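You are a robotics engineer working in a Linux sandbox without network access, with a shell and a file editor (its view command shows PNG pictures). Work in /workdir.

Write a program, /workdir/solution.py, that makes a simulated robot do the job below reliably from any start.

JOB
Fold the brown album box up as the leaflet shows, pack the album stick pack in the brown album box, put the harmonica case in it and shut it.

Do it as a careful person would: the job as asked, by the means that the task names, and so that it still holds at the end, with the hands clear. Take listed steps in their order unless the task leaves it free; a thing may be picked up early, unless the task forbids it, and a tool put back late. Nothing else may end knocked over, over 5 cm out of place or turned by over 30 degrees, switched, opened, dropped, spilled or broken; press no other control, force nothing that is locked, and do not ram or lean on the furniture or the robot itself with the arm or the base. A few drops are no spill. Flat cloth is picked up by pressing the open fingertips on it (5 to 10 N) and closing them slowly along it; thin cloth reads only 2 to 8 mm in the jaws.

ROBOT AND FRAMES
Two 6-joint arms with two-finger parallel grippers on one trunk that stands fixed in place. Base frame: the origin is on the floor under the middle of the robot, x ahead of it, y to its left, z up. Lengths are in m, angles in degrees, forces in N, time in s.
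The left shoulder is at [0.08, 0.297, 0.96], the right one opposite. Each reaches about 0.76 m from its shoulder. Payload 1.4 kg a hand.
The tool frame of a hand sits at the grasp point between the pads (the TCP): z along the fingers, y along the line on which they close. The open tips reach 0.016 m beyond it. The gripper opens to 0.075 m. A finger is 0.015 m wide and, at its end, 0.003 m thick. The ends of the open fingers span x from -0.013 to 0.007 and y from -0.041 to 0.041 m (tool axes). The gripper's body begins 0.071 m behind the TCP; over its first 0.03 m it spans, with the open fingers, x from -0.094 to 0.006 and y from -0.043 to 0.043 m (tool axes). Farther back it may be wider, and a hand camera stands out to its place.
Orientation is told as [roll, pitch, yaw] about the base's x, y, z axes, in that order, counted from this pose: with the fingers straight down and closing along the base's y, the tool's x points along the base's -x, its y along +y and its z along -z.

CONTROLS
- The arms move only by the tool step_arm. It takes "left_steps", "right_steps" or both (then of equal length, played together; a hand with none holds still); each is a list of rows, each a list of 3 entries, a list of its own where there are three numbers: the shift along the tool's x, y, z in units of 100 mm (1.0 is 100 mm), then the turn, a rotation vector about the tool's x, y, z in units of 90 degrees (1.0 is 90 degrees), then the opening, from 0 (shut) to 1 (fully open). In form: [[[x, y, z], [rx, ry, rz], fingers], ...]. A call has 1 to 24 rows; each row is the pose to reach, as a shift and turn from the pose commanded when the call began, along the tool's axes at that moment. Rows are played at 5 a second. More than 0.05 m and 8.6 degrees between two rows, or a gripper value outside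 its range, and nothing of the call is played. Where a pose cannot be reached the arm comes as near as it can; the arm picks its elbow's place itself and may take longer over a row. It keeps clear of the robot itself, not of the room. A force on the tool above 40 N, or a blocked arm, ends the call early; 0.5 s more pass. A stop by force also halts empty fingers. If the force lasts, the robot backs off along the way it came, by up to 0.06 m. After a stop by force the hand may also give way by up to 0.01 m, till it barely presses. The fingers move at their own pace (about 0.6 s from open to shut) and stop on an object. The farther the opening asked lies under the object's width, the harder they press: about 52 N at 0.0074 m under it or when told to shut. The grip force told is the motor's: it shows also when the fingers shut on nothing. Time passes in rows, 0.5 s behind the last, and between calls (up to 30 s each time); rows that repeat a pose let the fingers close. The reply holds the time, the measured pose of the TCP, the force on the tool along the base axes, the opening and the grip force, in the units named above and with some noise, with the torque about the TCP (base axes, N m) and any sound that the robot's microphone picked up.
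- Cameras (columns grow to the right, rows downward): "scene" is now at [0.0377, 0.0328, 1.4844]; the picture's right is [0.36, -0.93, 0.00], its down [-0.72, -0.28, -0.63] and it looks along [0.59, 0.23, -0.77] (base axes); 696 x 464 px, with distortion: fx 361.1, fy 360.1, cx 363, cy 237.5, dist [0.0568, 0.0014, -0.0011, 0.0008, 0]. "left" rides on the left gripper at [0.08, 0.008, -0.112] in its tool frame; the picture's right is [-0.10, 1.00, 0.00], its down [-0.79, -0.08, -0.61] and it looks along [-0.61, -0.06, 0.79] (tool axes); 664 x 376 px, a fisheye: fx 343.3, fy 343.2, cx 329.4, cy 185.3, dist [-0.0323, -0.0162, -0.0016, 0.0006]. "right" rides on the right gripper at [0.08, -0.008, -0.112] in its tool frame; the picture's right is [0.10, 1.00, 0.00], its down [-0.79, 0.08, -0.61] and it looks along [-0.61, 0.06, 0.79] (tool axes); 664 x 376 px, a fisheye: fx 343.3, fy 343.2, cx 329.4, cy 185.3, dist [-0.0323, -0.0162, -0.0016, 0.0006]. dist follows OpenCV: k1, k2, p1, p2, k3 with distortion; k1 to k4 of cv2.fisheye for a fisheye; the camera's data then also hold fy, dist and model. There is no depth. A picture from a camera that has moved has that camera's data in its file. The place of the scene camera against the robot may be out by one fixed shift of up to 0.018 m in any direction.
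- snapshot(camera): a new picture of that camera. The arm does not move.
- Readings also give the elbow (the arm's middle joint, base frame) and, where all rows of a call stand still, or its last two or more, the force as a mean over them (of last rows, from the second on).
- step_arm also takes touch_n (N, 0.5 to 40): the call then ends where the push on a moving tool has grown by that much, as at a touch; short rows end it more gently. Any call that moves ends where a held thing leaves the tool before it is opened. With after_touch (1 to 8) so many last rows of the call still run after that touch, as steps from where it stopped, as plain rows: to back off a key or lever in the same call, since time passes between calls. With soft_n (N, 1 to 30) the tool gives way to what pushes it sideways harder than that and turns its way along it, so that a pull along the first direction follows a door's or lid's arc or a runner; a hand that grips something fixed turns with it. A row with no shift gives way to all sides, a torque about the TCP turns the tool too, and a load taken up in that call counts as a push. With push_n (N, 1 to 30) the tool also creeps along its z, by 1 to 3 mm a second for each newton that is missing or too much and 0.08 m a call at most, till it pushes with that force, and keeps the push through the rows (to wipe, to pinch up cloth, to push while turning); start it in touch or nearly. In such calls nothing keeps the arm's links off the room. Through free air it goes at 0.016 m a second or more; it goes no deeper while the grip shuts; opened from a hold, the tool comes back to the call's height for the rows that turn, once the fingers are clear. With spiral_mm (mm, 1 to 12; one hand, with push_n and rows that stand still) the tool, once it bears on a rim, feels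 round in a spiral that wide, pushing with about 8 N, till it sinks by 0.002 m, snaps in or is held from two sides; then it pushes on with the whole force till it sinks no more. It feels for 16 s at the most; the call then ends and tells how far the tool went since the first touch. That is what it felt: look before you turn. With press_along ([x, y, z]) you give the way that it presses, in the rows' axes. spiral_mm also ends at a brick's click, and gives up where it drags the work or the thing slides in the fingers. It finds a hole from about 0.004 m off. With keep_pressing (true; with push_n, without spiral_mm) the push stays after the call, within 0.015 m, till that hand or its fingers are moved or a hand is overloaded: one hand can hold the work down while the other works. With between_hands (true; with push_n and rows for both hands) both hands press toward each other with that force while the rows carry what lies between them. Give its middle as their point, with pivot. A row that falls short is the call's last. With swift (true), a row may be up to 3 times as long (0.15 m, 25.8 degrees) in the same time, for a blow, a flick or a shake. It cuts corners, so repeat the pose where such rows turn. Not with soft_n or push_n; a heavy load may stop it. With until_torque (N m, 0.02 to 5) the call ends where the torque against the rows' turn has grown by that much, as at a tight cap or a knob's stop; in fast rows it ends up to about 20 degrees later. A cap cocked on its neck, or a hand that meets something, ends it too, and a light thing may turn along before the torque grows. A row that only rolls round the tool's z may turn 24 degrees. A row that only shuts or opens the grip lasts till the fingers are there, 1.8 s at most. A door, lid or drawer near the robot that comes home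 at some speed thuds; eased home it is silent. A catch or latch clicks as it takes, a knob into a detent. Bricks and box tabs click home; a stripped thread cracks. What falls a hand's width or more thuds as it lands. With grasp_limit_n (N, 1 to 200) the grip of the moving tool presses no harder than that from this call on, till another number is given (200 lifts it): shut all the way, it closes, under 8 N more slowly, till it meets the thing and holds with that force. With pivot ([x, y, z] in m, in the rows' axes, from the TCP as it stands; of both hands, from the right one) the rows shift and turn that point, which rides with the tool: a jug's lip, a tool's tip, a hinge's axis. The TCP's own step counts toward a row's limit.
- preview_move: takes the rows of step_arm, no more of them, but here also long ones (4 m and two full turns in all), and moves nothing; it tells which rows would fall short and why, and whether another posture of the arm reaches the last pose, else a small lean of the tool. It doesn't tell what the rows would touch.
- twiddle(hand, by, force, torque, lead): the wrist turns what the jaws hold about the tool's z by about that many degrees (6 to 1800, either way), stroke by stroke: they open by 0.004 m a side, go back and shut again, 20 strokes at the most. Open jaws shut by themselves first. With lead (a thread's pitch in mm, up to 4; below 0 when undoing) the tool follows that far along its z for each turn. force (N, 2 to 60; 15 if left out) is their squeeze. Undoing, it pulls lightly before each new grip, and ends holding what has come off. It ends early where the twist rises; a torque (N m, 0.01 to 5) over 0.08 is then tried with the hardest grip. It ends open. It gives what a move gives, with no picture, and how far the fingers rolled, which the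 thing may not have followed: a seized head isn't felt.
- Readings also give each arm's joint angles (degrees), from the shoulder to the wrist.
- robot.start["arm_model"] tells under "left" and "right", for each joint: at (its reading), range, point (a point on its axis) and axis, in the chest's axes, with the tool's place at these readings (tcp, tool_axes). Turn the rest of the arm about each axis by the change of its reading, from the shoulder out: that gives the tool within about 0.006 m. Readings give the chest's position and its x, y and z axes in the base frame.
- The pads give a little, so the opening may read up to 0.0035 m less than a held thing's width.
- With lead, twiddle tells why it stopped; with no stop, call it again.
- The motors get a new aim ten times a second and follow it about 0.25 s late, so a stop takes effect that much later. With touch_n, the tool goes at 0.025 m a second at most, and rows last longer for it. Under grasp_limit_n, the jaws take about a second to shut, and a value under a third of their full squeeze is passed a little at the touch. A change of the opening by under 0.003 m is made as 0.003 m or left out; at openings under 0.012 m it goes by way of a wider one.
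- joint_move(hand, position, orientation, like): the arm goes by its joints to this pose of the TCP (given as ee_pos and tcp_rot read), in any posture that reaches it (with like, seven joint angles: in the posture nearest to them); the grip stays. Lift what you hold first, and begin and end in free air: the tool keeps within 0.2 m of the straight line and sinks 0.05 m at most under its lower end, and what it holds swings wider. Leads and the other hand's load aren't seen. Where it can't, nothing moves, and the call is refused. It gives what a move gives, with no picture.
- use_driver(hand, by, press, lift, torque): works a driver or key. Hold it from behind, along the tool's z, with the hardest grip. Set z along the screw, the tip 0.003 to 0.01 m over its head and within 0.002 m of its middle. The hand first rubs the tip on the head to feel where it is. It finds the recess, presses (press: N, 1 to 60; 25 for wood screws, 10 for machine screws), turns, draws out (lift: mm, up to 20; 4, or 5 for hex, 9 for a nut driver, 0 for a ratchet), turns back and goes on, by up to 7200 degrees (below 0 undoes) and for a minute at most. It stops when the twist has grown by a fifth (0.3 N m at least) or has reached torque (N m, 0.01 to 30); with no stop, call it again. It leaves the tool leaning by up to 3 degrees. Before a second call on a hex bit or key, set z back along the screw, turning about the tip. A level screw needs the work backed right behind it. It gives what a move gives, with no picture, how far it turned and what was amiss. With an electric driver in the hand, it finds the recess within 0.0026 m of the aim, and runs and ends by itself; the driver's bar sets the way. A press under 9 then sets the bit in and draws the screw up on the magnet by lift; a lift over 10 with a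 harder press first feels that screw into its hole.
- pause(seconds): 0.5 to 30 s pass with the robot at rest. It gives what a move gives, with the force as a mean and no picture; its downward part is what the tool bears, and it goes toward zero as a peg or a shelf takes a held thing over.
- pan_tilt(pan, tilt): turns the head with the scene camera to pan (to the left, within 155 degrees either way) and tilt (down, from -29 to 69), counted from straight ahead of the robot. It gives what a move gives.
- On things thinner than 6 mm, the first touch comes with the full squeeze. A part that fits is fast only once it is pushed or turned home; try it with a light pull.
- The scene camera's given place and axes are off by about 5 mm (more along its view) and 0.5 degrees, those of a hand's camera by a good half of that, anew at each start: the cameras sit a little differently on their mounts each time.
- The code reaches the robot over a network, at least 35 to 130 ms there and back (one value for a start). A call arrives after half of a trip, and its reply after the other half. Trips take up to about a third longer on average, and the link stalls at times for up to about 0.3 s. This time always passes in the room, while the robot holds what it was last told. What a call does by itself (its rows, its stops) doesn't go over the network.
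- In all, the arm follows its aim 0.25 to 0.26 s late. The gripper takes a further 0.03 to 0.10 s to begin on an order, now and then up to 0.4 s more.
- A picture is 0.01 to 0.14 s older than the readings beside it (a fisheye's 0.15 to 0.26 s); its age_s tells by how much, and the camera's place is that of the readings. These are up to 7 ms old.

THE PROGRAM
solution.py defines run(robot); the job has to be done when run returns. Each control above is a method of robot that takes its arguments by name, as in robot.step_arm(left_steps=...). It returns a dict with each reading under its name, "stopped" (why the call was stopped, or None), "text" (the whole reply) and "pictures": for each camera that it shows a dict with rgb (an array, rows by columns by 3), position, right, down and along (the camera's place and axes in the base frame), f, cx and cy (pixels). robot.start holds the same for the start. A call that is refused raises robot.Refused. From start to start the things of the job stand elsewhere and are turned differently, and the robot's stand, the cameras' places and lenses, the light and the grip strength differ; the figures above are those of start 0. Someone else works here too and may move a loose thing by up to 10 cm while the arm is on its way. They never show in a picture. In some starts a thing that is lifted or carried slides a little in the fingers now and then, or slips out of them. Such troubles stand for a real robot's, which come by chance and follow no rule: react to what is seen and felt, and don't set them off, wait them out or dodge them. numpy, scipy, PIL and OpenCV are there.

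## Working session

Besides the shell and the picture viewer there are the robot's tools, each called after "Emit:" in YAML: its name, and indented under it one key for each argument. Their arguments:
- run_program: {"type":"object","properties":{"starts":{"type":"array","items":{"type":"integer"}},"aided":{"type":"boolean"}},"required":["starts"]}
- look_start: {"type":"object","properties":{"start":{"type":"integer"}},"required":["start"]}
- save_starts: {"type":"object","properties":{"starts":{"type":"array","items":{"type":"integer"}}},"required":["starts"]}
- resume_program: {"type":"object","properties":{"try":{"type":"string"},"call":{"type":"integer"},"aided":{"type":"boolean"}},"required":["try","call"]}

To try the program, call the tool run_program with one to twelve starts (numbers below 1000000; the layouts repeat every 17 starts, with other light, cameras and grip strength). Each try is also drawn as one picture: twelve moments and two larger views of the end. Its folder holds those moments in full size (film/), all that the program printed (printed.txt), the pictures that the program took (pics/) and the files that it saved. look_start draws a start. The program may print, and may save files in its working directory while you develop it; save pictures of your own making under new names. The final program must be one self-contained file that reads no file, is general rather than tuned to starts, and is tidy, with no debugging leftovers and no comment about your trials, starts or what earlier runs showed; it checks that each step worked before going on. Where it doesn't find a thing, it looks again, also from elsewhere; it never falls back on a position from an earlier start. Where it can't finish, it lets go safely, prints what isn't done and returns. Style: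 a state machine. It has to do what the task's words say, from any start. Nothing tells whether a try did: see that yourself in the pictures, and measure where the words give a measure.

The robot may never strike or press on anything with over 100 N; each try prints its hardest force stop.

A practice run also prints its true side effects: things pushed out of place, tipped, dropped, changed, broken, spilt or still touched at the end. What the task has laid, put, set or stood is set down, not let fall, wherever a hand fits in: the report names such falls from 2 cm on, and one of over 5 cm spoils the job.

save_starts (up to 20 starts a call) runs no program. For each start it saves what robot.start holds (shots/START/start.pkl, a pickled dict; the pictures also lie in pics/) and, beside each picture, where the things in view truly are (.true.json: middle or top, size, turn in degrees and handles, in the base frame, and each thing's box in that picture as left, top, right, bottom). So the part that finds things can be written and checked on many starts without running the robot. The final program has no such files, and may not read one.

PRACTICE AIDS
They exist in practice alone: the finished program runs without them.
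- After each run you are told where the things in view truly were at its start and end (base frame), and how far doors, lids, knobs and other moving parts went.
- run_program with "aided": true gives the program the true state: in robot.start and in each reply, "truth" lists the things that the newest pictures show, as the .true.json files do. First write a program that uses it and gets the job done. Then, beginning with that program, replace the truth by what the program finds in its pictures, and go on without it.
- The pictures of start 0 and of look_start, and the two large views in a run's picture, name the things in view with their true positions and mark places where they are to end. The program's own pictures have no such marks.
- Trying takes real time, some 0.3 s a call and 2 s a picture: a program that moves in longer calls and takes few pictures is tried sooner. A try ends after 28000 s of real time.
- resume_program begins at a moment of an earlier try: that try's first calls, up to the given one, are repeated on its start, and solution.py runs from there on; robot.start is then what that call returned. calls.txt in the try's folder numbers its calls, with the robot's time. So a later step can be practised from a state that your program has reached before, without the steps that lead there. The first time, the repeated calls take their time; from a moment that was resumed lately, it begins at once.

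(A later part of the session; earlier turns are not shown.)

```bash
cd /workdir/dev; cat src/50_strokes.py src/55_strokes.py; cat x1.py
```

```text
# ---------------------------------------------------------------- strokes that fold the card

WIDE = FULL_OPEN * 1000
LENGTH = {"side": 49.2, "wing": 42.2, "flap": 43.3, "front": 48.9, "back": 48.9}


def on_card(frames, x, y, z):
    """The place of a point that is given in mm from the middle of the box's base."""
    return frames[1][0] + frames[0][0] @ (x, y, z) / 1000


class Straddle:
    """A hand set across a crease; places are (out, up) in mm from the middle of the crease."""

    def __init__(self, frames, crease, along, flip, lean):
        self.crease, self.along, self.flip = crease, along, flip
        self.length, self.cost = LENGTH[crease.split()[0]], abs(lean) / 3
        _, point, out, _ = PANELS[crease]
        self.out = frames[0][0] @ (*out, 0)
        self.axis = np.cross(self.out, EZ)
        self.origin = on_card(frames, *point, THICK / 2) + self.axis * along / 1000
        self.upright = rot(self.out * lean) @ np.array([-flip * self.axis, flip * self.out, -EZ]).T
        self.corner = -0.0055 * np.sign(self.upright[2, 0].round(2))

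    def pose(self, place, aside, tilt, gap, press=0, inward=0, twist=0, squeeze=0):
        """The point of the fingers' end that lies `aside` mm outward of their middle is at `place`."""
        return Pose(self.origin + (self.out * place[0] + EZ * place[1]) / 1000, rot(self.axis * tilt) @ self.upright,
                    gap / 1000, (self.corner, self.flip * aside / 1000, TIP_Z), -EZ * press - self.out * inward,
                    -self.axis * twist, max(gap - squeeze, 0) / 1000)

    def measure(self, arm, aside=0):
        """The place where such a point of the fingers' end is now."""
        at = arm.here(self.pose((0, 0), aside, 0, 0).point).at - self.origin
        return np.array([at @ self.out, at[2]]) * 1000


class Folder(Straddle):
    """Folds a short panel: the inner finger holds the card down and the outer one works the free edge."""

    PRESS = 17

    def __init__(self, frames, crease, along, flip, lean=0):
        super().__init__(frames, crease, along, flip, lean)
        self.top = 28 if crease.startswith("side") else 32
        R, offset = (part[NAMES.index(PANELS[crease][0])] for part in frames)
        self.afloat = offset + R @ frames[0][0].T @ (self.origin - frames[1][0])     # the crease, when not pressed
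        self.slope = np.arcsin((R @ frames[0][0].T @ self.out)[2]) / RAD
        self.cost += abs(along) / 8 if crease.startswith("side") else 0

    @property
    def outline(self):
        return [self.vantage(), self.toe((self.length, 55), -20, 60), self.toe((self.length + 8, 0), -20, 60, press=3),
                self.heel(22, 0, WIDE, press=self.PRESS), self.heel(22, self.top - 6, 70, press=self.PRESS),
                self.heel(45, self.top, 35, press=self.PRESS)]

    def vantage(self):
        return self.pose((-20, 72 + (self.afloat[2] - self.origin[2]) * 1000), 0, 0, WIDE)

    def edge(self, angle):
        """The lower corner of the panel's free edge."""
        return polar(self.length, angle) + polar(THICK / 2, angle - 90)

    def edge_height(self, angle):
        return (self.afloat[2] - TABLE) * 1000 + self.edge(angle + self.slope)[1]

    def heel(self, depth, tilt, gap, up=0, **loads):
        """The inner finger stands `depth` mm inside the crease."""
        return self.pose((-depth - 3, 1.5 + up), -gap / 2 - 3, tilt, gap, **loads)

    def toe(self, place, tilt, gap, **loads):
        """The outer fingertip is at `place`."""
        return self.pose(place, gap / 2, tilt, gap, **loads)

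    def lift(self, arm, angle, top=26):
        """Pinches the edge of a panel that lies flat against the inner finger, and rocks the hand back on that."""
        reach = self.edge(angle)[0]
        arm.glide(self.toe((reach + 7, 45), -4.5, WIDE), self.toe((reach + 7, 5), -4.5, WIDE))
        arm.glide(self.toe((reach + 7, -1.5), -4.5, WIDE, press=2.5),
                  self.toe((reach - 2, -1.5), -4.5, WIDE, press=2, inward=1), speed=0.02)
        now = self.measure(arm, WIDE / 2)[0]
        self.origin = self.origin + self.out * min(0, now - reach) / 1000
        depth = WIDE - max(now, reach)
        x, z = self.edge(np.arange(angle, 75.0)) + [[depth + 3], [-1.5]]
        overlap = max(0.0, z[0] + 3)
        spans = np.sqrt(x * x + z * z - overlap ** 2)
        tilts = (np.arctan2(z, x) - np.arctan2(overlap, spans)) / RAD
        arm.glide(self.heel(depth, -3.5, WIDE, press=3, twist=0.12), self.heel(depth, -2.3, WIDE, press=20, twist=0.2),
                  self.heel(depth, -2.3, spans[0] - 3, press=20, twist=0.2, inward=4, squeeze=15),
                  dwell=4, grasp_limit_n=17)
        slack = arm.width * 1000 - spans[0]
        arm.glide(*[self.heel(depth, t, np.interp(t, tilts, spans) + slack, press=21, inward=3, squeeze=3.3 + t / 8)
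                    for t in np.linspace(-2.3, top, 5)[1:]], spin=45, grasp_limit_n=200)
        arm.glide(self.heel(depth, top, WIDE, press=6), dwell=2)
        arm.glide(self.heel(depth, 0, WIDE, press=1), self.heel(depth, 0, WIDE, 45))

    def scoop(self, arm, angle, top=20):
        """Gets the outer finger under the raised edge, closes on the panel and turns it up."""
        height, room = (self.afloat[2] - self.origin[2]) * 1000, self.edge_height(angle)
        self.origin, angle = self.afloat, angle + self.slope
        first = float(np.clip(angle - 30 + min(height, 8), -22, 0))
        bite = min((self.length + 4) * sin(angle - first), (room - 1) / cos(first))
        press = 3 if bite * cos(first) > room - 3 else 0

        def pose(a, tilt, spare=0, up=0, **loads):
            sunk = np.clip(self.edge(a)[1] - self.edge(angle)[1], 0, height) - np.interp(a, (65, 100), (0, height + 5))
            gap = (bite * cos(a - tilt) + THICK) / sin(a - tilt)
            return self.toe(self.edge(a) + (spare, -sunk) + polar(up - bite, tilt + 90), tilt, gap + spare, **loads)

        arm.glide(pose(angle, first, 8, 50), pose(angle, first, 8, 8))
        arm.glide(pose(angle, first, 8, press=press), speed=0.03)
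        arm.glide(pose(angle, first, press=press), speed=0.02, grasp_limit_n=200)
        for part in np.split(np.linspace(angle, 90 + top, 25)[1:], 4):
            arm.glide(*[pose(a, max(first, a - 90), squeeze=6, press=press * 0.7) for a in part], speed=0.03)
        rest = self.edge(0.5 * (90 + top))[0]
        back = [self.pose(polar(self.length - bite, 90 + t) + (0, 5), 0, t, 3, squeeze=3) for t in (top / 2, 0, -11)]
        arm.glide(*back, self.toe((rest + 8, 30), -11, 45), self.toe((rest + 12, 64), 0, 55), speed=0.04)

    def iron(self, arm, angle, goal):
        """Folds a half raised panel far over and keeps it there, so that it springs back to upright."""
        depth = min(WIDE - self.edge(angle)[0] - 7, self.length + 6)
        arm.glide(self.heel(depth, -2.3, WIDE, 45), self.heel(depth, -2.3, WIDE, 8))
        arm.glide(self.heel(depth, -2.3, WIDE, press=3), speed=0.02)
        depth = -self.measure(arm, -WIDE / 2 - 3)[0] - 3
        foot = np.array([-depth - 3, 1.5])
        if depth * cos(self.top) < self.length:
            goal = min(goal, 88 + self.top + np.arcsin(depth * cos(self.top) / self.length) / RAD)
        arm.glide(self.heel(depth, -2.3, WIDE, press=self.PRESS),
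                  self.heel(depth, -2.3, depth + self.edge(angle)[0] + 3, press=self.PRESS), grasp_limit_n=8)
        way = []
        for a in np.append(np.arange(angle, goal - 2, 4), goal):
            tilt = np.clip(max((a - angle) * 0.4, (a - 65) * 0.65) - 1, 0, self.top)
            x, z = self.edge(a) - foot
            span = x * cos(tilt) + z * sin(tilt)
            if a > 90 + tilt:
                tilt = min(tilt, bearing(self.edge(a) * (1 - 9 / self.length) - foot))
                span = ((depth + 3) * sin(a) + 1.5 * cos(a) + 1.5) / sin(a - tilt)
            way.append(self.heel(depth, tilt, span - 3, press=self.PRESS, squeeze=1))
        for k in range(0, len(way), 8):
            arm.glide(*way[k:k + 8])
        arm.rig.call("pause", seconds=6)
        arm.glide(*[self.heel(depth, tilt, gap, press=10) for gap in np.linspace(span - 3, WIDE, 5)[1:]],
                  self.heel(depth, 0, WIDE, press=2), self.heel(depth, 0, WIDE, 66), grasp_limit_n=200)
        return goal


class EarTurner:
    """Takes an ear from above and swings it about its upright crease."""

    def __init__(self, frames, crease, flip, first):
        parent, point, out, _ = PANELS[crease]
        R, offset = (part[NAMES.index(parent)] for part in frames)
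        self.out = R @ (*out, 0)
        self.axis = np.cross(self.out, R[:, 2])
        self.up = self.axis * np.sign(self.axis[2])
        self.origin = offset + R @ (np.sign(point[0]) * 127, point[1], THICK / 2) / 1000
        self.flip, self.first, self.cost = flip, first, first / 10

    @property
    def outline(self):
        return [self.vantage(0), self.pose(85, 30, 45), self.pose(0, 45, 0, self.first)] + [
            self.pose(a, 3) for a in np.linspace(self.first, 156, 5)]

    def vantage(self, angle):
        return self.pose(angle, WIDE, 55, max(angle, self.first))

    def pose(self, angle, gap, up=0, turn=None, squeeze=0, press=0):
        out = rot(self.axis * angle) @ self.out
        x = rot(self.axis * (angle if turn is None else turn)) @ self.out * self.flip
        return Pose(self.origin + (out * (40 + 5 * self.flip) + self.up * up) / 1000,
                    np.array([x, np.cross(-self.up, x), -self.up]).T, gap / 1000, push=-EZ * press,
                    aim=max(gap - squeeze, 0) / 1000)

    def swing(self, arm, angle, goal):
        first = max(angle, self.first)
        arm.glide(self.pose(angle, 40, 35, first), self.pose(angle, 40, 0, first), dwell=1)
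        arm.glide(self.pose((angle + first) / 2, 20, 0, first), self.pose(first, 3, squeeze=3),
                  dwell=2, speed=0.03, grasp_limit_n=200)
        arm.glide(*[self.pose(a, 3, squeeze=3, press=3) for a in np.linspace(first, goal, int((goal - first) / 7.5) + 2)])
        arm.rig.call("pause", seconds=6)
        rest = goal * 0.57
        arm.glide(*[self.pose(a, 3, squeeze=3, press=3) for a in np.linspace(goal, rest, 10)[1:]])
        arm.glide(self.pose(rest, 30), self.pose(rest, 30), self.pose(rest, 30, 45))


class Dragger:
    """Slides the card over the table with both fingertips pressed on its base."""

    WAYS = (range(0, 360, 30), (0, 15, 30))

    def __init__(self, frames, heading, lean):
        self.at, self.R = on_card(frames, 0, 0, THICK), frames[0][0] @ facing(heading, lean)
        self.cost = lean / 5

    @property
    def outline(self):
        return [self.pose(80), self.pose(press=8)]

    def pose(self, up=0, press=0, pull=(0, 0, 0)):
        return Pose(self.at + EZ * up / 1000, self.R, FULL_OPEN, TIP + EX * 0.005 * (self.cost > 0), pull - EZ * press)

    def take(self, arm):
        arm.glide(self.pose(10))
        arm.glide(self.pose(press=8), speed=0.02)

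    def moving(self, way):
        return self.pose(press=8, pull=way * 3)

    def leave(self, arm):
        arm.glide(self.pose(press=1), self.pose(80))


class WallHolder:
    """Holds a side wall from above, to slide the box or to pitch it about its back crease."""

    WAYS = (("side L", "side R"), (28,), (1, -1), range(-20, 30, 5))

    def __init__(self, frames, side, y, flip, lean):
        R, offset = (part[NAMES.index(side)] for part in frames)
        self.R, self.origin = frames[0][0], frames[1][0]
        self.point = (offset + R @ (np.sign(PANELS[side][1][0]) * 0.125, y / 1000, 0.0015) - self.origin) @ self.R * 1000
        self.axes = rot(-EX * lean) @ np.array([-flip * EY, -flip * EX, -EZ]).T
        self.cost = abs(lean) / 5

    @property
    def outline(self):
        return [self.pose(0, WIDE, 55), self.pose(0)]

    def pose(self, pitch, gap=3, up=0, press=0):
        hinge, turn = np.array([0, HALF_Y, THICK / 2]), rot(-EX * pitch)
        at = hinge + turn @ (self.point + EZ * up - hinge)
        return Pose(self.origin + self.R @ at / 1000, self.R @ turn @ self.axes, gap / 1000, push=-EZ * press,
                    aim=0 if gap <= 3 else None)

    def take(self, arm):
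        arm.glide(self.pose(0, 32, 40), self.pose(0, 32), dwell=1)
        arm.glide(self.pose(0), dwell=4, grasp_limit_n=200)

    def moving(self, way):
        return self.pose(0)

    def leave(self, arm):
        arm.glide(self.pose(0, 28), dwell=2)
        arm.glide(self.pose(0, 28, 55))


class Pitcher(WallHolder):
    """Holds a side wall and pitches the box, so that its front comes off the table."""

    WAYS = (["side R"], [28], (1, -1), range(0, 25, 5))

    @property
    def outline(self):
        return [self.pose(0, WIDE, 55), self.pose(0, press=14), self.pose(Roller.PITCH)]


class Roller(Straddle):
    """Pushes the front wall up and rolls its inner wall over the ears and down into the box."""

    PITCH = 30
    WAYS = ((1, -1), range(-25, 26, 5))
    # The inner fingertip's place, the hand's tilt, the gap, the push inward and the push down.
    OVER = ((2, 83, -15, 0, 2, 0), (-11, 83, -15, 0, 3, 0), (-23, 79, -15, 0, 5.5, 2), (-33, 73, -15, 12, 5, 3.5),
            (-42, 65, -15, 50, 3.5, 5), (-45, 56, -15, 50, 3.5, 6))
    DOWN = ((-44, 48, -12, 46, 3.5, 7), (-39, 40, -8, 40, 3.5, 9), (-32, 31, -3, 33, 3, 10), (-30, 18, 0, 30, 3, 10),
            (-27, 6, 0, 27, 3, 8))

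    def __init__(self, frames, flip, lean):
        super().__init__(frames, "front", 0, flip, lean)

    @property
    def outline(self):
        return [self.vantage(), self.tip((80, 100), -35), self.tip((-10, 165), -20), self.station(*self.OVER[2]),
                self.station(*self.DOWN[-1])]

    def vantage(self):
        return self.pose((10, 120), 0, 0, WIDE)

    def tip(self, place, tilt, gap=0, **loads):
        return self.pose(place, -gap / 2 - 1.5, tilt, gap, **loads)

    def station(self, out, up, tilt, gap, inward, press):
        return self.tip((out, up), tilt, gap, inward=inward, press=press)

    @staticmethod
    def crease_at(pitch):
        return polar(2 * HALF_Y, pitch) - (2 * HALF_Y, 0)

    def behind(self, front, slope, along, pitch):
        """The place behind the inner wall when the front wall and itself have these slopes."""
        wall = polar(48.9, front) + polar(6.5, front + 0.25 * (slope - front))
        return self.crease_at(pitch) + wall + polar(along, slope) + polar(3, slope - 90)

    def raise_wall(self, arm, holder, hold):
        """Gets behind the front while the other hand pitches the box, and stands it up as the box comes level."""
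        rig, taken = arm.rig, holder.here().at
        holder.glide(*[hold.pose(p, press=1) for p in np.linspace(0, self.PITCH, 6)], spin=25)
        start = self.crease_at(self.PITCH) + polar(107, self.PITCH - 2) - polar(30, 65)
        middle = self.behind(65, 70, 28, self.PITCH)
        arm.glide(self.tip(start + (45, 50), -35), self.tip(start + (16, 0), -35))
        for pose in (self.tip((start + middle) / 2 + 5, -35, inward=0.2), self.tip(middle, -30, inward=0.4),
                     self.tip(self.behind(78, 86, 30, self.PITCH), -20, inward=0.7)):
            rig.follow({arm: pose}, 0.008, speed=0.04)
        pitches = np.linspace(self.PITCH, 0, 16)[1:]
        rig.move({arm: [self.tip(self.behind(78, 86, 30, p), -20, inward=1) for p in pitches],
                  holder: [hold.pose(p, press=1) for p in pitches]}, speed=0.2)
        holder.glide(hold.pose(0, press=14))
        self.origin = self.origin + (holder.here().at - taken) * (1, 1, 0)

    def roll(self, arm, stations):
        """Takes the inner wall through these stations, leaning harder wherever it holds back."""
        arm.lead = np.zeros(3)
        for out, up, tilt, gap, inward, press in stations:
            for extra in (0, 1, 2, 3):
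                arm.glide(self.station(out, up, tilt, gap - 2 * extra * (gap > 20), inward + extra * (gap < 20),
                                       press + 3 * extra * (gap > 20)), speed=0.04)
                short = self.measure(arm, -arm.width * 500 - 1.5) - (out, up)
                if short[int(gap > 20)] < 7:
                    break

    def lock(self, arm):
        """Pinches the two walls together and lets go little by little, so that the tabs find their slots."""
        for gaps in ((21, 18, 15, 12, 9, 6, 3, 6, 9, 12), (6, 3, 6, 9, 12)):
            for gap in gaps:
                arm.glide(self.pose((1.5, 4), max(gap, 9) / 2, 0, max(gap, 9), press=4, inward=3 * (gap > 9),
                                    squeeze=max(9 - gap, 0)), dwell=3)
        arm.glide(self.pose((-6, 7), 0, 0, 32), dwell=2)
        arm.glide(self.pose((-6, 75), 0, 0, 32))


class Clicker(Dragger):
    """Presses on the top of the front wall with both fingertips."""

    WAYS = ((90, 270), (0, 10, 20))

    def __init__(self, frames, heading, lean):
        super().__init__(frames, heading, lean)
        self.at = on_card(frames, 0, 3 - HALF_Y, WALL + 4)

    @property
    def outline(self):
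        return [self.pose(50), self.pose(press=16)]


class Packer:
    """Holds an item by its long sides; the hand may lean along the item."""

    WAYS = ((0, 180), range(-20, 45, 5))

    def __init__(self, frames, item, turn, lean):
        self.item, self.lean, self.cost = item, lean, abs(lean) / 10
        self.berth = Footing(on_card(frames, item.berth, 0, 0), bearing(frames[0][0][:, 1]) + turn)

    @property
    def outline(self):
        return [self.pose(self.berth, 70, WIDE), self.pose(self.berth, THICK)]

    def pose(self, footing, up, spare=0, press=0, shut=False):
        """The fingertips are at the item when that stands `up` mm over this footing."""
        return Pose(footing.place + EZ * (up + 7) / 1000, facing(footing.turn, self.lean),
                    min(self.item.size[1] + spare / 1000, FULL_OPEN), push=-EZ * press, aim=0 if shut else None)

    def holds(self, arm):
        return abs(arm.width - self.item.size[1]) < 0.006

    def take(self, arm):
        footing = self.item.footing
        arm.glide(self.pose(footing, 35, 20), self.pose(footing, 0, 20), speed=0.05)
        arm.glide(self.pose(footing, 0, 3), dwell=1)
        arm.glide(self.pose(footing, 0, shut=True), dwell=8, grasp_limit_n=25)
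        return self.holds(arm)

    def carry(self, arm, obstacles):
        """Takes the item to its berth, no higher than need be; tells whether it got there."""
        ends = (self.item.footing, self.berth)
        places = np.linspace(ends[0].place, ends[1].place, 16)
        turns = np.linspace(*[wrap(end.turn - bearing(end.place - ROOT[arm.hand])) for end in ends], 16)
        near = np.linalg.norm((places[:, None] - obstacles)[..., :2], axis=-1) < 0.085
        ups = ndimage.maximum_filter1d(np.where(near, obstacles[:, 2] - TABLE, 0).max(1) * 1000 + 13, 3)
        way = [self.pose(Footing(place, turn + bearing(place - ROOT[arm.hand])), up, shut=True)
               for place, turn, up in zip(places, turns, ups)]
        for part in (way[:1], way[1:8], way[8:], [self.pose(self.berth, 14, shut=True)]):
            arm.glide(*part, speed=0.1)
            if not self.holds(arm):
                return False
        arm.glide(self.pose(self.berth, THICK, press=3, shut=True), speed=0.02)
        return True

    def release(self, arm):
        here = arm.here().but(width=min(self.item.size[1] + 0.014, FULL_OPEN))
        arm.glide(here, dwell=3, grasp_limit_n=200)
        arm.glide(here.but(at=(*here.at[:2], TABLE + 0.08)))


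class Puller:
    """Draws an item nearer with the shut fingertips pressed on its top."""

    WAYS = [(lean, roll) for lean in range(0, 64, 7) for roll in (0, 90, -90) if roll or lean < 45]

    def __init__(self, hand, item, lean, roll):
        self.hand, self.item, self.lean, self.roll = hand, item, lean, roll

    def pose(self, place, up=0, press=0, pull=(0, 0, 0)):
        R = facing(bearing(place - ROOT[self.hand]), self.lean, self.roll)
        return Pose((*place[:2], TABLE + self.item.size[2] + up / 1000), R, 0,
                    TIP - np.sign(R[2].round(2)) * (0.005, 0.003, 0), pull - EZ * press)

    def draw(self, arm, goal):
        start = self.item.footing.place
        arm.glide(self.pose(start, 35), self.pose(start, 10))
        arm.glide(self.pose(start, press=4), speed=0.02)
        arm.glide(*[self.pose(at, press=4, pull=unit(goal - start) * 1.5) for at in np.linspace(start, goal, 6)],
                  speed=0.05)
        arm.glide(self.pose(goal), self.pose(goal, 50))


class Closer(Straddle):
    """Gets under the end of the lid, lifts it and brings it over."""

    AJAR = 155
    WAYS = ((1, -1), range(-25, 26, 5))

    def __init__(self, frames, flip, lean):
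        super().__init__(frames, "back", 0, flip, lean)

    @property
    def outline(self):
        return [self.tip((245, 60), -50), self.tip((228, 3), -50)] + [self.on_lid(t) for t in (30, 60, 90, 135, 180)]

    def tip(self, place, tilt, gap=0, **loads):
        return self.pose(place, -gap / 2 - 3, tilt, gap, **loads)

    @staticmethod
    def lid_at(total, along):
        """A point of the lid's outer face when the back wall and the lid together are folded by `total`."""
        return polar(48.9, min(90, 0.85 * total)) + polar(along, total) + polar(THICK / 2, total - 90)

    def on_lid(self, total, inward=0, press=0):
        along = np.interp(total, (0, 25, 60, 90, 120), (146, 143, 128, 90, 52))
        under, force = np.interp(total, (0, 25, 60), (5, 6, 0)), np.interp(total, (0, 30, 90, 120), (0.5, 1, 1.5, 3))
        return self.tip(self.lid_at(total, along) + polar(under, total - 90), np.interp(total, (30, 90), (-50, -33)),
                        np.interp(total, (105, 135), (0, 60)), inward=force * sin(total) + (total < 25) + inward,
                        press=press - force * cos(total))

    def sweep(self, arm):
        arm.glide(self.tip((245, 40), -50), self.tip((232, 12), -50))
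        arm.glide(self.tip((228, 3), -50, press=2), self.tip((197, 3), -50, press=1, inward=1.5), speed=0.02)
        for part in ((10, 20, 30, 45, 60), (75, 90, 105, 120, 135)):
            arm.glide(*[self.on_lid(total) for total in part], speed=0.06)


class Tucker(Straddle):
    """Holds the box down while the lid comes over, and then tucks the flap in."""

    WAYS = Closer.WAYS

    def __init__(self, frames, flip, lean):
        super().__init__(frames, "front", 0, flip, lean)

    @property
    def outline(self):
        return [self.pose((-3, 110), 0, -40, 0), self.hold(press=12), self.aside(), self.on_flap(Closer.AJAR, 45, 34)]

    def hold(self, up=0, press=0):
        return self.pose((-3, 50 + up), 0, -40, 0, press=press)

    def aside(self):
        return self.pose((70, 100), 0, -45, 0)

    def on_flap(self, total, flap, along, inward=0):
        out, up = Closer.lid_at(total, 153.1) + polar(along, total + flap) + polar(THICK / 2, total + flap - 90)
        return self.pose((-out - 2 * HALF_Y, up), -1.5, -45, 0, inward=inward)

    def tuck(self, arm, closer, lid, total):
        """Bends the flap in and goes down with it till its edge is behind the front wall."""
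        rig = arm.rig
        arm.glide(self.on_flap(total, 30, 45), self.on_flap(total, 45, 34), speed=0.04)
        for flap, along, force in ((60, 32, 0.8), (80, 30, 2.3), (100, 28, 3.5)):
            rig.follow({arm: self.on_flap(total, flap, along, force), closer: lid.on_lid(lid.AJAR, force)})
        for lower, up in ((0, 86), (4, 76), (8, 66), (11, 58)):
            rig.follow({arm: self.pose((-23, up), -1.5, -45, 0, inward=4), closer: lid.on_lid(lid.AJAR + lower, 4)})
        arm.lead, closer.lead = np.zeros(3), np.zeros(3)
        rig.move({arm: [self.pose((15, 65), 0, -45, 0)], closer: [lid.on_lid(168, press=2)]}, speed=0.05)
        arm.glide(self.pose((100, 130), 0, -45, 0))
OPT.update(mirror=True, save=False)
def lift(self, arm, angle, press, inward, limit, spin):
    reach = self.edge(angle)[0]
    arm.glide(self.toe((reach + 7, 45), -4.5, WIDE), self.toe((reach + 7, 5), -4.5, WIDE))
    arm.glide(self.toe((reach + 7, -1.5), -4.5, WIDE, press=2.5),
              self.toe((reach - 2, -1.5), -4.5, WIDE, press=2, inward=1), speed=0.02)
    now = self.measure(arm, WIDE / 2)[0]
    self.origin = self.origin + self.out * min(0, now - reach) / 1000
    depth = WIDE - max(now, reach)
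    x, z = self.edge(np.arange(angle, 75.0)) + [[depth + 3], [-1.5]]
    overlap = max(0.0, z[0] + 3)
    spans = np.sqrt(x * x + z * z - overlap ** 2)
    tilts = (np.arctan2(z, x) - np.arctan2(overlap, spans)) / RAD
    def pose(t, **k): return self.heel(depth, t, np.interp(t, tilts, spans), press=press, inward=inward, squeeze=np.interp(t, (-2.3, 8, 26), (11, 13, 14)), **k)
    arm.glide(self.heel(depth, -3.5, WIDE, press=3, twist=0.12), self.heel(depth, -2.3, WIDE, press=press, inward=inward, twist=0.15))
    arm.glide(pose(-2.3, twist=0.15), dwell=2, grasp_limit_n=limit)
    arm.glide(pose(1.5), spin=5)
    arm.glide(pose(6), pose(10), spin=spin)
    arm.glide(pose(15), pose(20), pose(25), pose(30), spin=25)
    arm.glide(self.heel(depth, 30, WIDE, press=6), grasp_limit_n=200)
    arm.glide(self.heel(depth, 0, WIDE, press=1), self.heel(depth, 0, WIDE, 45))
def sides(self, attempt):
    for crease in ('side L', 'side R', 'wing L', 'wing R', 'flap'):
        rating, hand, way = self.steps[crease][0].best(self.site, [self.belief.box])
        if rating < 4: continue
        P('##', crease, hand, way)
        arm = self.call_on(hand); stroke = self.get_ready(arm, Folder, way)
        lift(stroke, arm, 0, 25, 5, 21, 15); self.touched(**{crease: (0, 10, 45)}); self.get_ready(arm, Folder, way)
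    raise SystemExit
Job.sides = sides; wrap_state("sides")
```

```bash
cd /workdir/dev; cat src/60_plan.py src/65_bench.py
```

```text
# ---------------------------------------------------------------- where the box must lie and how the hands get there

def hand_balls(p, R, width):
    """Middles and radii of balls that fill the hand at one or many poses; the first two are its fingertips."""
    w = width / 2
    balls = np.array([(x, s * y, z, r) for x, y, z, r in (
        (0, w + 0.002, 0.009, 0.007), (-0.035, w + 0.004, -0.03, 0.012), (-0.07, 0.025, -0.09, 0.03),
        (-0.015, 0.025, -0.09, 0.028)) for s in (1, -1)] + [(0.08, 0, -0.12, 0.032), (-0.044, 0, -0.17, 0.05)])
    return p[..., None, :] + balls[:, :3] @ np.swapaxes(R, -1, -2), balls[:, 3]


def turned(points, angles):
    """The points, turned about the vertical by each of the angles."""
    c, s = (f(angles).reshape(-1, *[1] * (points.ndim - 1)) for f in (cos, sin))
    x, y, z = np.moveaxis(points, -1, 0)
    return np.stack([c * x - s * y, s * x + c * y, z + 0 * c], -1)


class Site:
    """The table, the leaflet that stands on it and the robot's own platform."""

    AMPLE = 25      # mm or degrees of room, more than which is no better

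    def __init__(self, table, leaflet):
        self.table, self.leaflet = table, leaflet

    def clearance(self, points):
        x, y, z = np.moveaxis(self.leaflet.local(points), -1, 0)
        leaflet = np.max([0.451 * z - 0.892 * x, 0.976 * (x - 0.193) + 0.217 * z, abs(y) - 0.21, z - 0.265], 0)
        return np.minimum(leaflet, np.maximum(points[..., 0] - PLATFORM[1][0], points[..., 2] - PLATFORM[1][2]))

    def inside_edge(self, points):
        return (TABLE_SIZE / 2 - abs(self.table.local(points)[..., :2])).min(-1)

    def room(self, hand, poses, boxes=((0, 0, 0),)):
        """The least room that an arm has at these poses, when they are turned and shifted by each of `boxes`."""
        boxes = np.array(boxes, float)
        shift, least = boxes[:, None] * (0.001, 0.001, 0), self.AMPLE
        for pose in poses:
            sent = [pose.tcp, pose.tcp + pose.push / 250] if np.linalg.norm(pose.push) > 5 else [pose.tcp]
            p = turned(np.array(sent), boxes[:, 2]) + shift
            R = np.swapaxes(turned(pose.R.T, boxes[:, 2]), 1, 2)[:, None].repeat(len(sent), 1)
            middles, radii = hand_balls(p, R, pose.width)
            clear = self.clearance(middles[:, 0]) - radii
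            if len(sent) > 1:
                clear = np.minimum(clear, np.maximum(*(middles[:, 1] - PLATFORM[1])[..., ::2].T).T - radii + 0.01)
            if pose.push[2] < 0:
                clear[:, :2] = np.minimum(clear[:, :2], self.inside_edge(middles[:, 0, :2]))
            least = np.minimum(least, np.minimum(joint_room(hand, p, R).min(1), clear.min(1) * 1000))
        return least


class Role:
    """A hand's part in a step, with all the ways in which it can be played."""

    def __init__(self, hands, kind, *choices):
        self.kind, self.options, self.chart = kind, list(product(hands, product(*choices))), None

    def ratings(self, site, boxes):
        """For each hand and way, how well it goes with the box lying at each of these places."""
        frames, rated = CARD.frames((0, 0, 0), {"side L": 88, "side R": 88}), {}
        for hand, way in self.options:
            stroke = self.kind(frames, *way)
            room = site.room(hand, stroke.outline, boxes)
            rated[hand, way] = room - stroke.cost * np.clip(room / 20, 0, 0.7)
        return rated

    def best(self, site, boxes):
        """The rating, hand and way that do best with the box at all of these places."""
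        return max(((rating.min(), *key) for key, rating in self.ratings(site, boxes).items()), key=lambda r: r[0])


class Planner:
    """Chooses places for the box from which as many steps as possible can be done."""

    def __init__(self, site, box):
        self.site = site
        boxes = np.array(list(product(np.arange(280, 620, 20.0), np.arange(-120, 320, 20.0),
                                      box[2] + np.arange(-54, 55, 6))))
        self.boxes = boxes[self.fit(boxes, CARD.frames((0, 0, 0), dict.fromkeys(CREASES[:3] + ["side L", "side R"], 90)),
                                    []) > 0]

    def fit(self, boxes, frames, items):
        """How far the card is, in mm, from the things on the table and from tipping off it."""
        chart, corners = Chart((0, 0), 0.45, 0.003), np.vstack(CARD.slabs(frames))
        apart = cv2.distanceTransform(1 - chart.fill(CARD.slabs(frames)).astype(np.uint8), cv2.DIST_L2, 5) * chart.cell
        foot = [(x, y, 0) for x in (0, 0.06, 0.12, 0.19) for y in np.linspace(-0.21, 0.21, 15)]
        things = np.vstack([self.site.leaflet.world(foot)] + [item.corners()[::2] for item in items])
        shift = boxes[:, None] * (0.001, 0.001, 0)
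        local = np.einsum("nki,nji->nkj", things - shift, turned(np.eye(3), boxes[:, 2]))
        clear = sample(apart, local[..., :2] / chart.cell + chart.count).min(1)
        base = turned(rectangle(2 * HALF_X, 2 * HALF_Y) / 1000, boxes[:, 2]) + shift
        nearest = (turned(corners, boxes[:, 2]) + shift)[..., 0].min(1) - 0.05
        return np.min([clear, self.site.inside_edge(base).min(1), nearest], 0) * 1000

    def chart(self, role):
        if role.chart is None:
            role.chart = np.max(list(role.ratings(self.site, self.boxes).values()), 0)
        return role.chart

    def route(self, steps, box, angles, items):
        """A way to slide the box to the place that is best for these steps, and how well the first goes there."""
        frames, scale = CARD.frames((0, 0, 0), angles), (1, 1, 3.3)
        fit = self.fit(self.boxes, frames, items)
        least = min(self.fit(np.array([box]), frames, items)[0] - 2, 4)

        def line(a, b):
            return np.linspace(a, b, 2 + int(np.linalg.norm((b - a) * scale) / 20))

        def is_free(a, b):
            return self.fit(line(a, b), frames, items).min() >= least

        free = fit > 6
        boxes, value = np.vstack([self.boxes[free], box]), 0
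        apart = cdist(boxes * scale, boxes * scale).astype(np.float32)
        for step in steps[::-1]:
            rating = np.min([self.chart(role)[free] for role in step], 0)
            worth = np.interp(rating, (0, 8, 18), (-150, -8, 0)) + value
            value = np.maximum(worth, (worth - 15 - apart[:-1, :-1] / 15).max(1, initial=-1e6))
        links = np.where(apart < 36, apart + 0.01, 0)
        links[-1] = links[:, -1] = 0
        for i in np.argsort(apart[-1, :-1])[:30]:
            links[-1, i] = (apart[-1, i] + 0.01) * is_free(box, boxes[i])
        lengths, before = dijkstra(csr_matrix(links), indices=len(boxes) - 1, return_predecessors=True)
        worth = worth + np.minimum(fit[free], 24) / 4 - lengths[:-1] / 15
        if not np.isfinite(worth).any():
            return [box], -1
        chain = [np.argmax(worth)]
        while before[chain[-1]] >= 0:
            chain.append(before[chain[-1]])
        promised, way = rating[chain[0]], [box]
        while len(chain) > 1:
            k = next((k for k, i in enumerate(chain[:-1]) if is_free(way[-1], boxes[i])), len(chain) - 2)
            way, chain = way + list(line(way[-1], boxes[chain[k]])[1:]), chain[:k + 1]
        return way, promised


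# ---------------------------------------------------------------- the robot at its table

class Trouble(Exception):
    """A step cannot be finished."""


class Bench:
    """Looking, moving the hands through free air and sliding the box."""

    def __init__(self, robot):
        self.rig = Rig(robot)
        self.belief, self.arms = self.rig.belief, self.rig.arms
        self.site = self.planner = None
        self.loose = []         # the items that still lie on the table
        self.unsure = {}        # the range in which each crease may be that was worked since the last look
        self.watcher = None     # the arm that took the last look, if nothing was touched since

    def angle(self, crease):
        return self.belief.angles()[crease]

    def obstacles(self, but=None):
        """Points on the tops of the things on the table."""
        return np.vstack([CARD.points(self.belief.frames(), slice(1, None, 9))]
                         + [item.top() for item in self.loose if item is not but])

    def leeway(self, p, R, width, but=None):
        """How far a hand at these poses is, in mm, from the things on the table."""
        middles, radii = hand_balls(p, R, width)
        apart = middles[..., None, :] - self.obstacles(but)
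        apart[..., 2] = np.maximum(apart[..., 2], 0)
        return (np.minimum(np.linalg.norm(apart, axis=-1).min(-1), self.site.clearance(middles)) - radii).min(-1) * 1000

    def headroom(self, arm, p, R, width):
        """How far a hand at these poses is, in mm, from the table, the things on it and the other hand."""
        other = next(a for a in self.arms.values() if a is not arm)
        (middles, radii), (others, sizes) = hand_balls(p, R, width), hand_balls(*other.tool(), other.width)
        apart = (np.linalg.norm(middles[..., None, :] - others, axis=-1) - sizes).min(-1)
        return np.minimum(self.leeway(p, R, width),
                          (np.minimum(apart, middles[..., 2] - TABLE) - 0.02 - radii).min(-1) * 1000)

    def travel(self, arm, pose):
        """Takes a hand to a pose by the lowest way that is clear."""
        def links(pose, up=0.0, back=0.0):
            home = unit((ROOT[arm.hand] - pose.tcp) * (1, 1, 0))
            q = self.belief.link_angles(arm.hand, pose.tcp + EZ * up + home * back, pose.R)[0]
            return np.clip(q, JOINT_LOW + (1, 1, 18, 1, 1, 1), JOINT_HIGH - 1)

        here, rated = arm.here(), []
        for up, back in ((0, 0), (0.03, 0), (0.07, 0.01), (0.12, 0.04), (0.17, 0.08)):
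            path = [links(here), links(here, up, back), links(pose, up, back), links(pose)]
            path = path if up else path[::3]
            samples = np.vstack([np.linspace(a, b, 3 + joint_rows(arm.hand, a, b)) for a, b in zip(path, path[1:])])
            p, R = (np.array(part) for part in zip(*[self.belief.true_link(arm.hand, q) for q in samples]))
            room = self.headroom(arm, p, R, max(pose.width, arm.width)) if self.site else np.full(2, 99)
            rated.append((min(room.min() - min(room[0] - 4, room[-1] - 4, 30), 0), -up, path))
            if rated[-1][0] == 0:
                break
        return arm.swing(max(rated, key=lambda r: r[:2])[2], pose.aim)

    def park(self, arm):
        heading = 56 * np.sign(ROOT[arm.hand][1])
        pose = Pose(ROOT[arm.hand] + (*polar(0.27, heading), 0.06), facing(heading, 15), FULL_OPEN)
        if np.linalg.norm(arm.here().at - pose.at) > 0.04:
            self.travel(arm, pose)

    def call_on(self, *hands):
        """Parks the hand that is not needed; gives the first of those that are."""
        for hand, arm in self.arms.items():
            if hand not in hands:
                self.park(arm)
        return self.arms[hands[0]]

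    def touched(self, **unsure):
        """Notes that the card was handled, and between which angles these creases may now stand."""
        self.watcher = None
        self.belief.loosen(self.belief.part["box"], (4, 4, 2))
        for crease, angle in self.belief.angles().items():
            self.belief.loosen(self.belief.slot(crease), 1.5 if abs(angle) > 3 else 0.2)
        for crease, (low, likely, high) in unsure.items():
            self.belief.reset(self.belief.slot(crease), likely, 4)
            self.unsure[crease] = (low, high)

    def look(self, arm, pose):
        """Measures the card with a hand's camera at this pose; where that fails, from higher up and with the head's."""
        if self.watcher is arm and np.linalg.norm(arm.here().tcp - pose.tcp) < 0.025 \
                and np.linalg.norm(rotvec(arm.here().R.T @ pose.R)) < 12:
            return
        self.belief.loosen(self.belief.part["box"], (1, 1, 0.3))
        for up, span, turn in ((0, 0.03, 4), (0.04, 0.06, 12), (0.08, 0.12, 32)):
            self.travel(arm, pose.but(at=pose.at + EZ * up))
            if locate(self.belief, self.rig.view(arm.hand), self.unsure, span, turn):
                self.watcher, self.unsure = arm, {}
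                return
        self.call_on(arm.hand)
        self.park(arm)
        if not locate(self.belief, self.rig.view("scene"), self.unsure, 0.15, 60):
            raise Trouble("the box is not found as it should be")
        self.travel(arm, pose)
        self.unsure = {}

    def get_ready(self, arm, kind, way):
        """Looks at the card from where a stroke begins; gives that stroke."""
        self.look(arm, kind(self.belief.frames(), *way).outline[0])
        return kind(self.belief.frames(), *way)

    def slide_box(self, route):
        """Slides the box along a route, as far as one grip takes it."""
        kind = WallHolder if min(self.angle("side L"), self.angle("side R")) > 75 else Dragger
        for count in range(len(route), 1, -1):
            rating, hand, way = Role(ROOT, kind, *kind.WAYS).best(self.site, route[:count])
            if rating > 4:
                break
        else:
            raise Trouble("the box is out of reach")
        arm = self.call_on(hand)
        grip = self.get_ready(arm, kind, way)
        if np.linalg.norm((self.belief.box - route[0]) * (1, 1, 3)) > 25:
            return
        grip.take(arm)
        stops = route[:count] + np.linspace(self.belief.box - route[0], 0, count)
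        grips = [kind(CARD.frames(stop, self.belief.angles()), *way) for stop in stops[1:]]
        poses = [grip.moving(unit(step * (1, 1, 0))) for grip, step in zip(grips, np.diff(stops, axis=0))]
        arm.glide(*poses, speed=0.1, spin=30)
        for _ in range(2):
            self.rig.follow({arm: poses[-1]})
        arm.lead = np.zeros(3)
        grips[-1].leave(arm)
        self.belief.reset(self.belief.part["box"], stops[-1], (5, 5, 3))
        self.touched()
        self.get_ready(arm, kind, way)

    def route_for(self, steps):
        return self.planner.route(steps, self.belief.box, self.belief.angles(), self.loose)

    def make_room(self, steps):
        """Slides the box, if need be, till the first of the steps can be done; gives each role's arm and way."""
        for tried in range(6):
            best = [role.best(self.site, [self.belief.box]) for role in steps[0]]
            rating = min(b[0] for b in best)
            if rating < 7:
                route, promised = self.route_for(steps)
            if rating >= 7 or rating > 2 and (tried > 2 or promised < rating + 4):
                self.call_on(*[hand for _, hand, _ in best])
                return [(self.arms[hand], way) for _, hand, way in best]
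            if promised < 3:
                break
            self.slide_box(route)
        raise Trouble("there is no place for the box where the hands can work on it")
```

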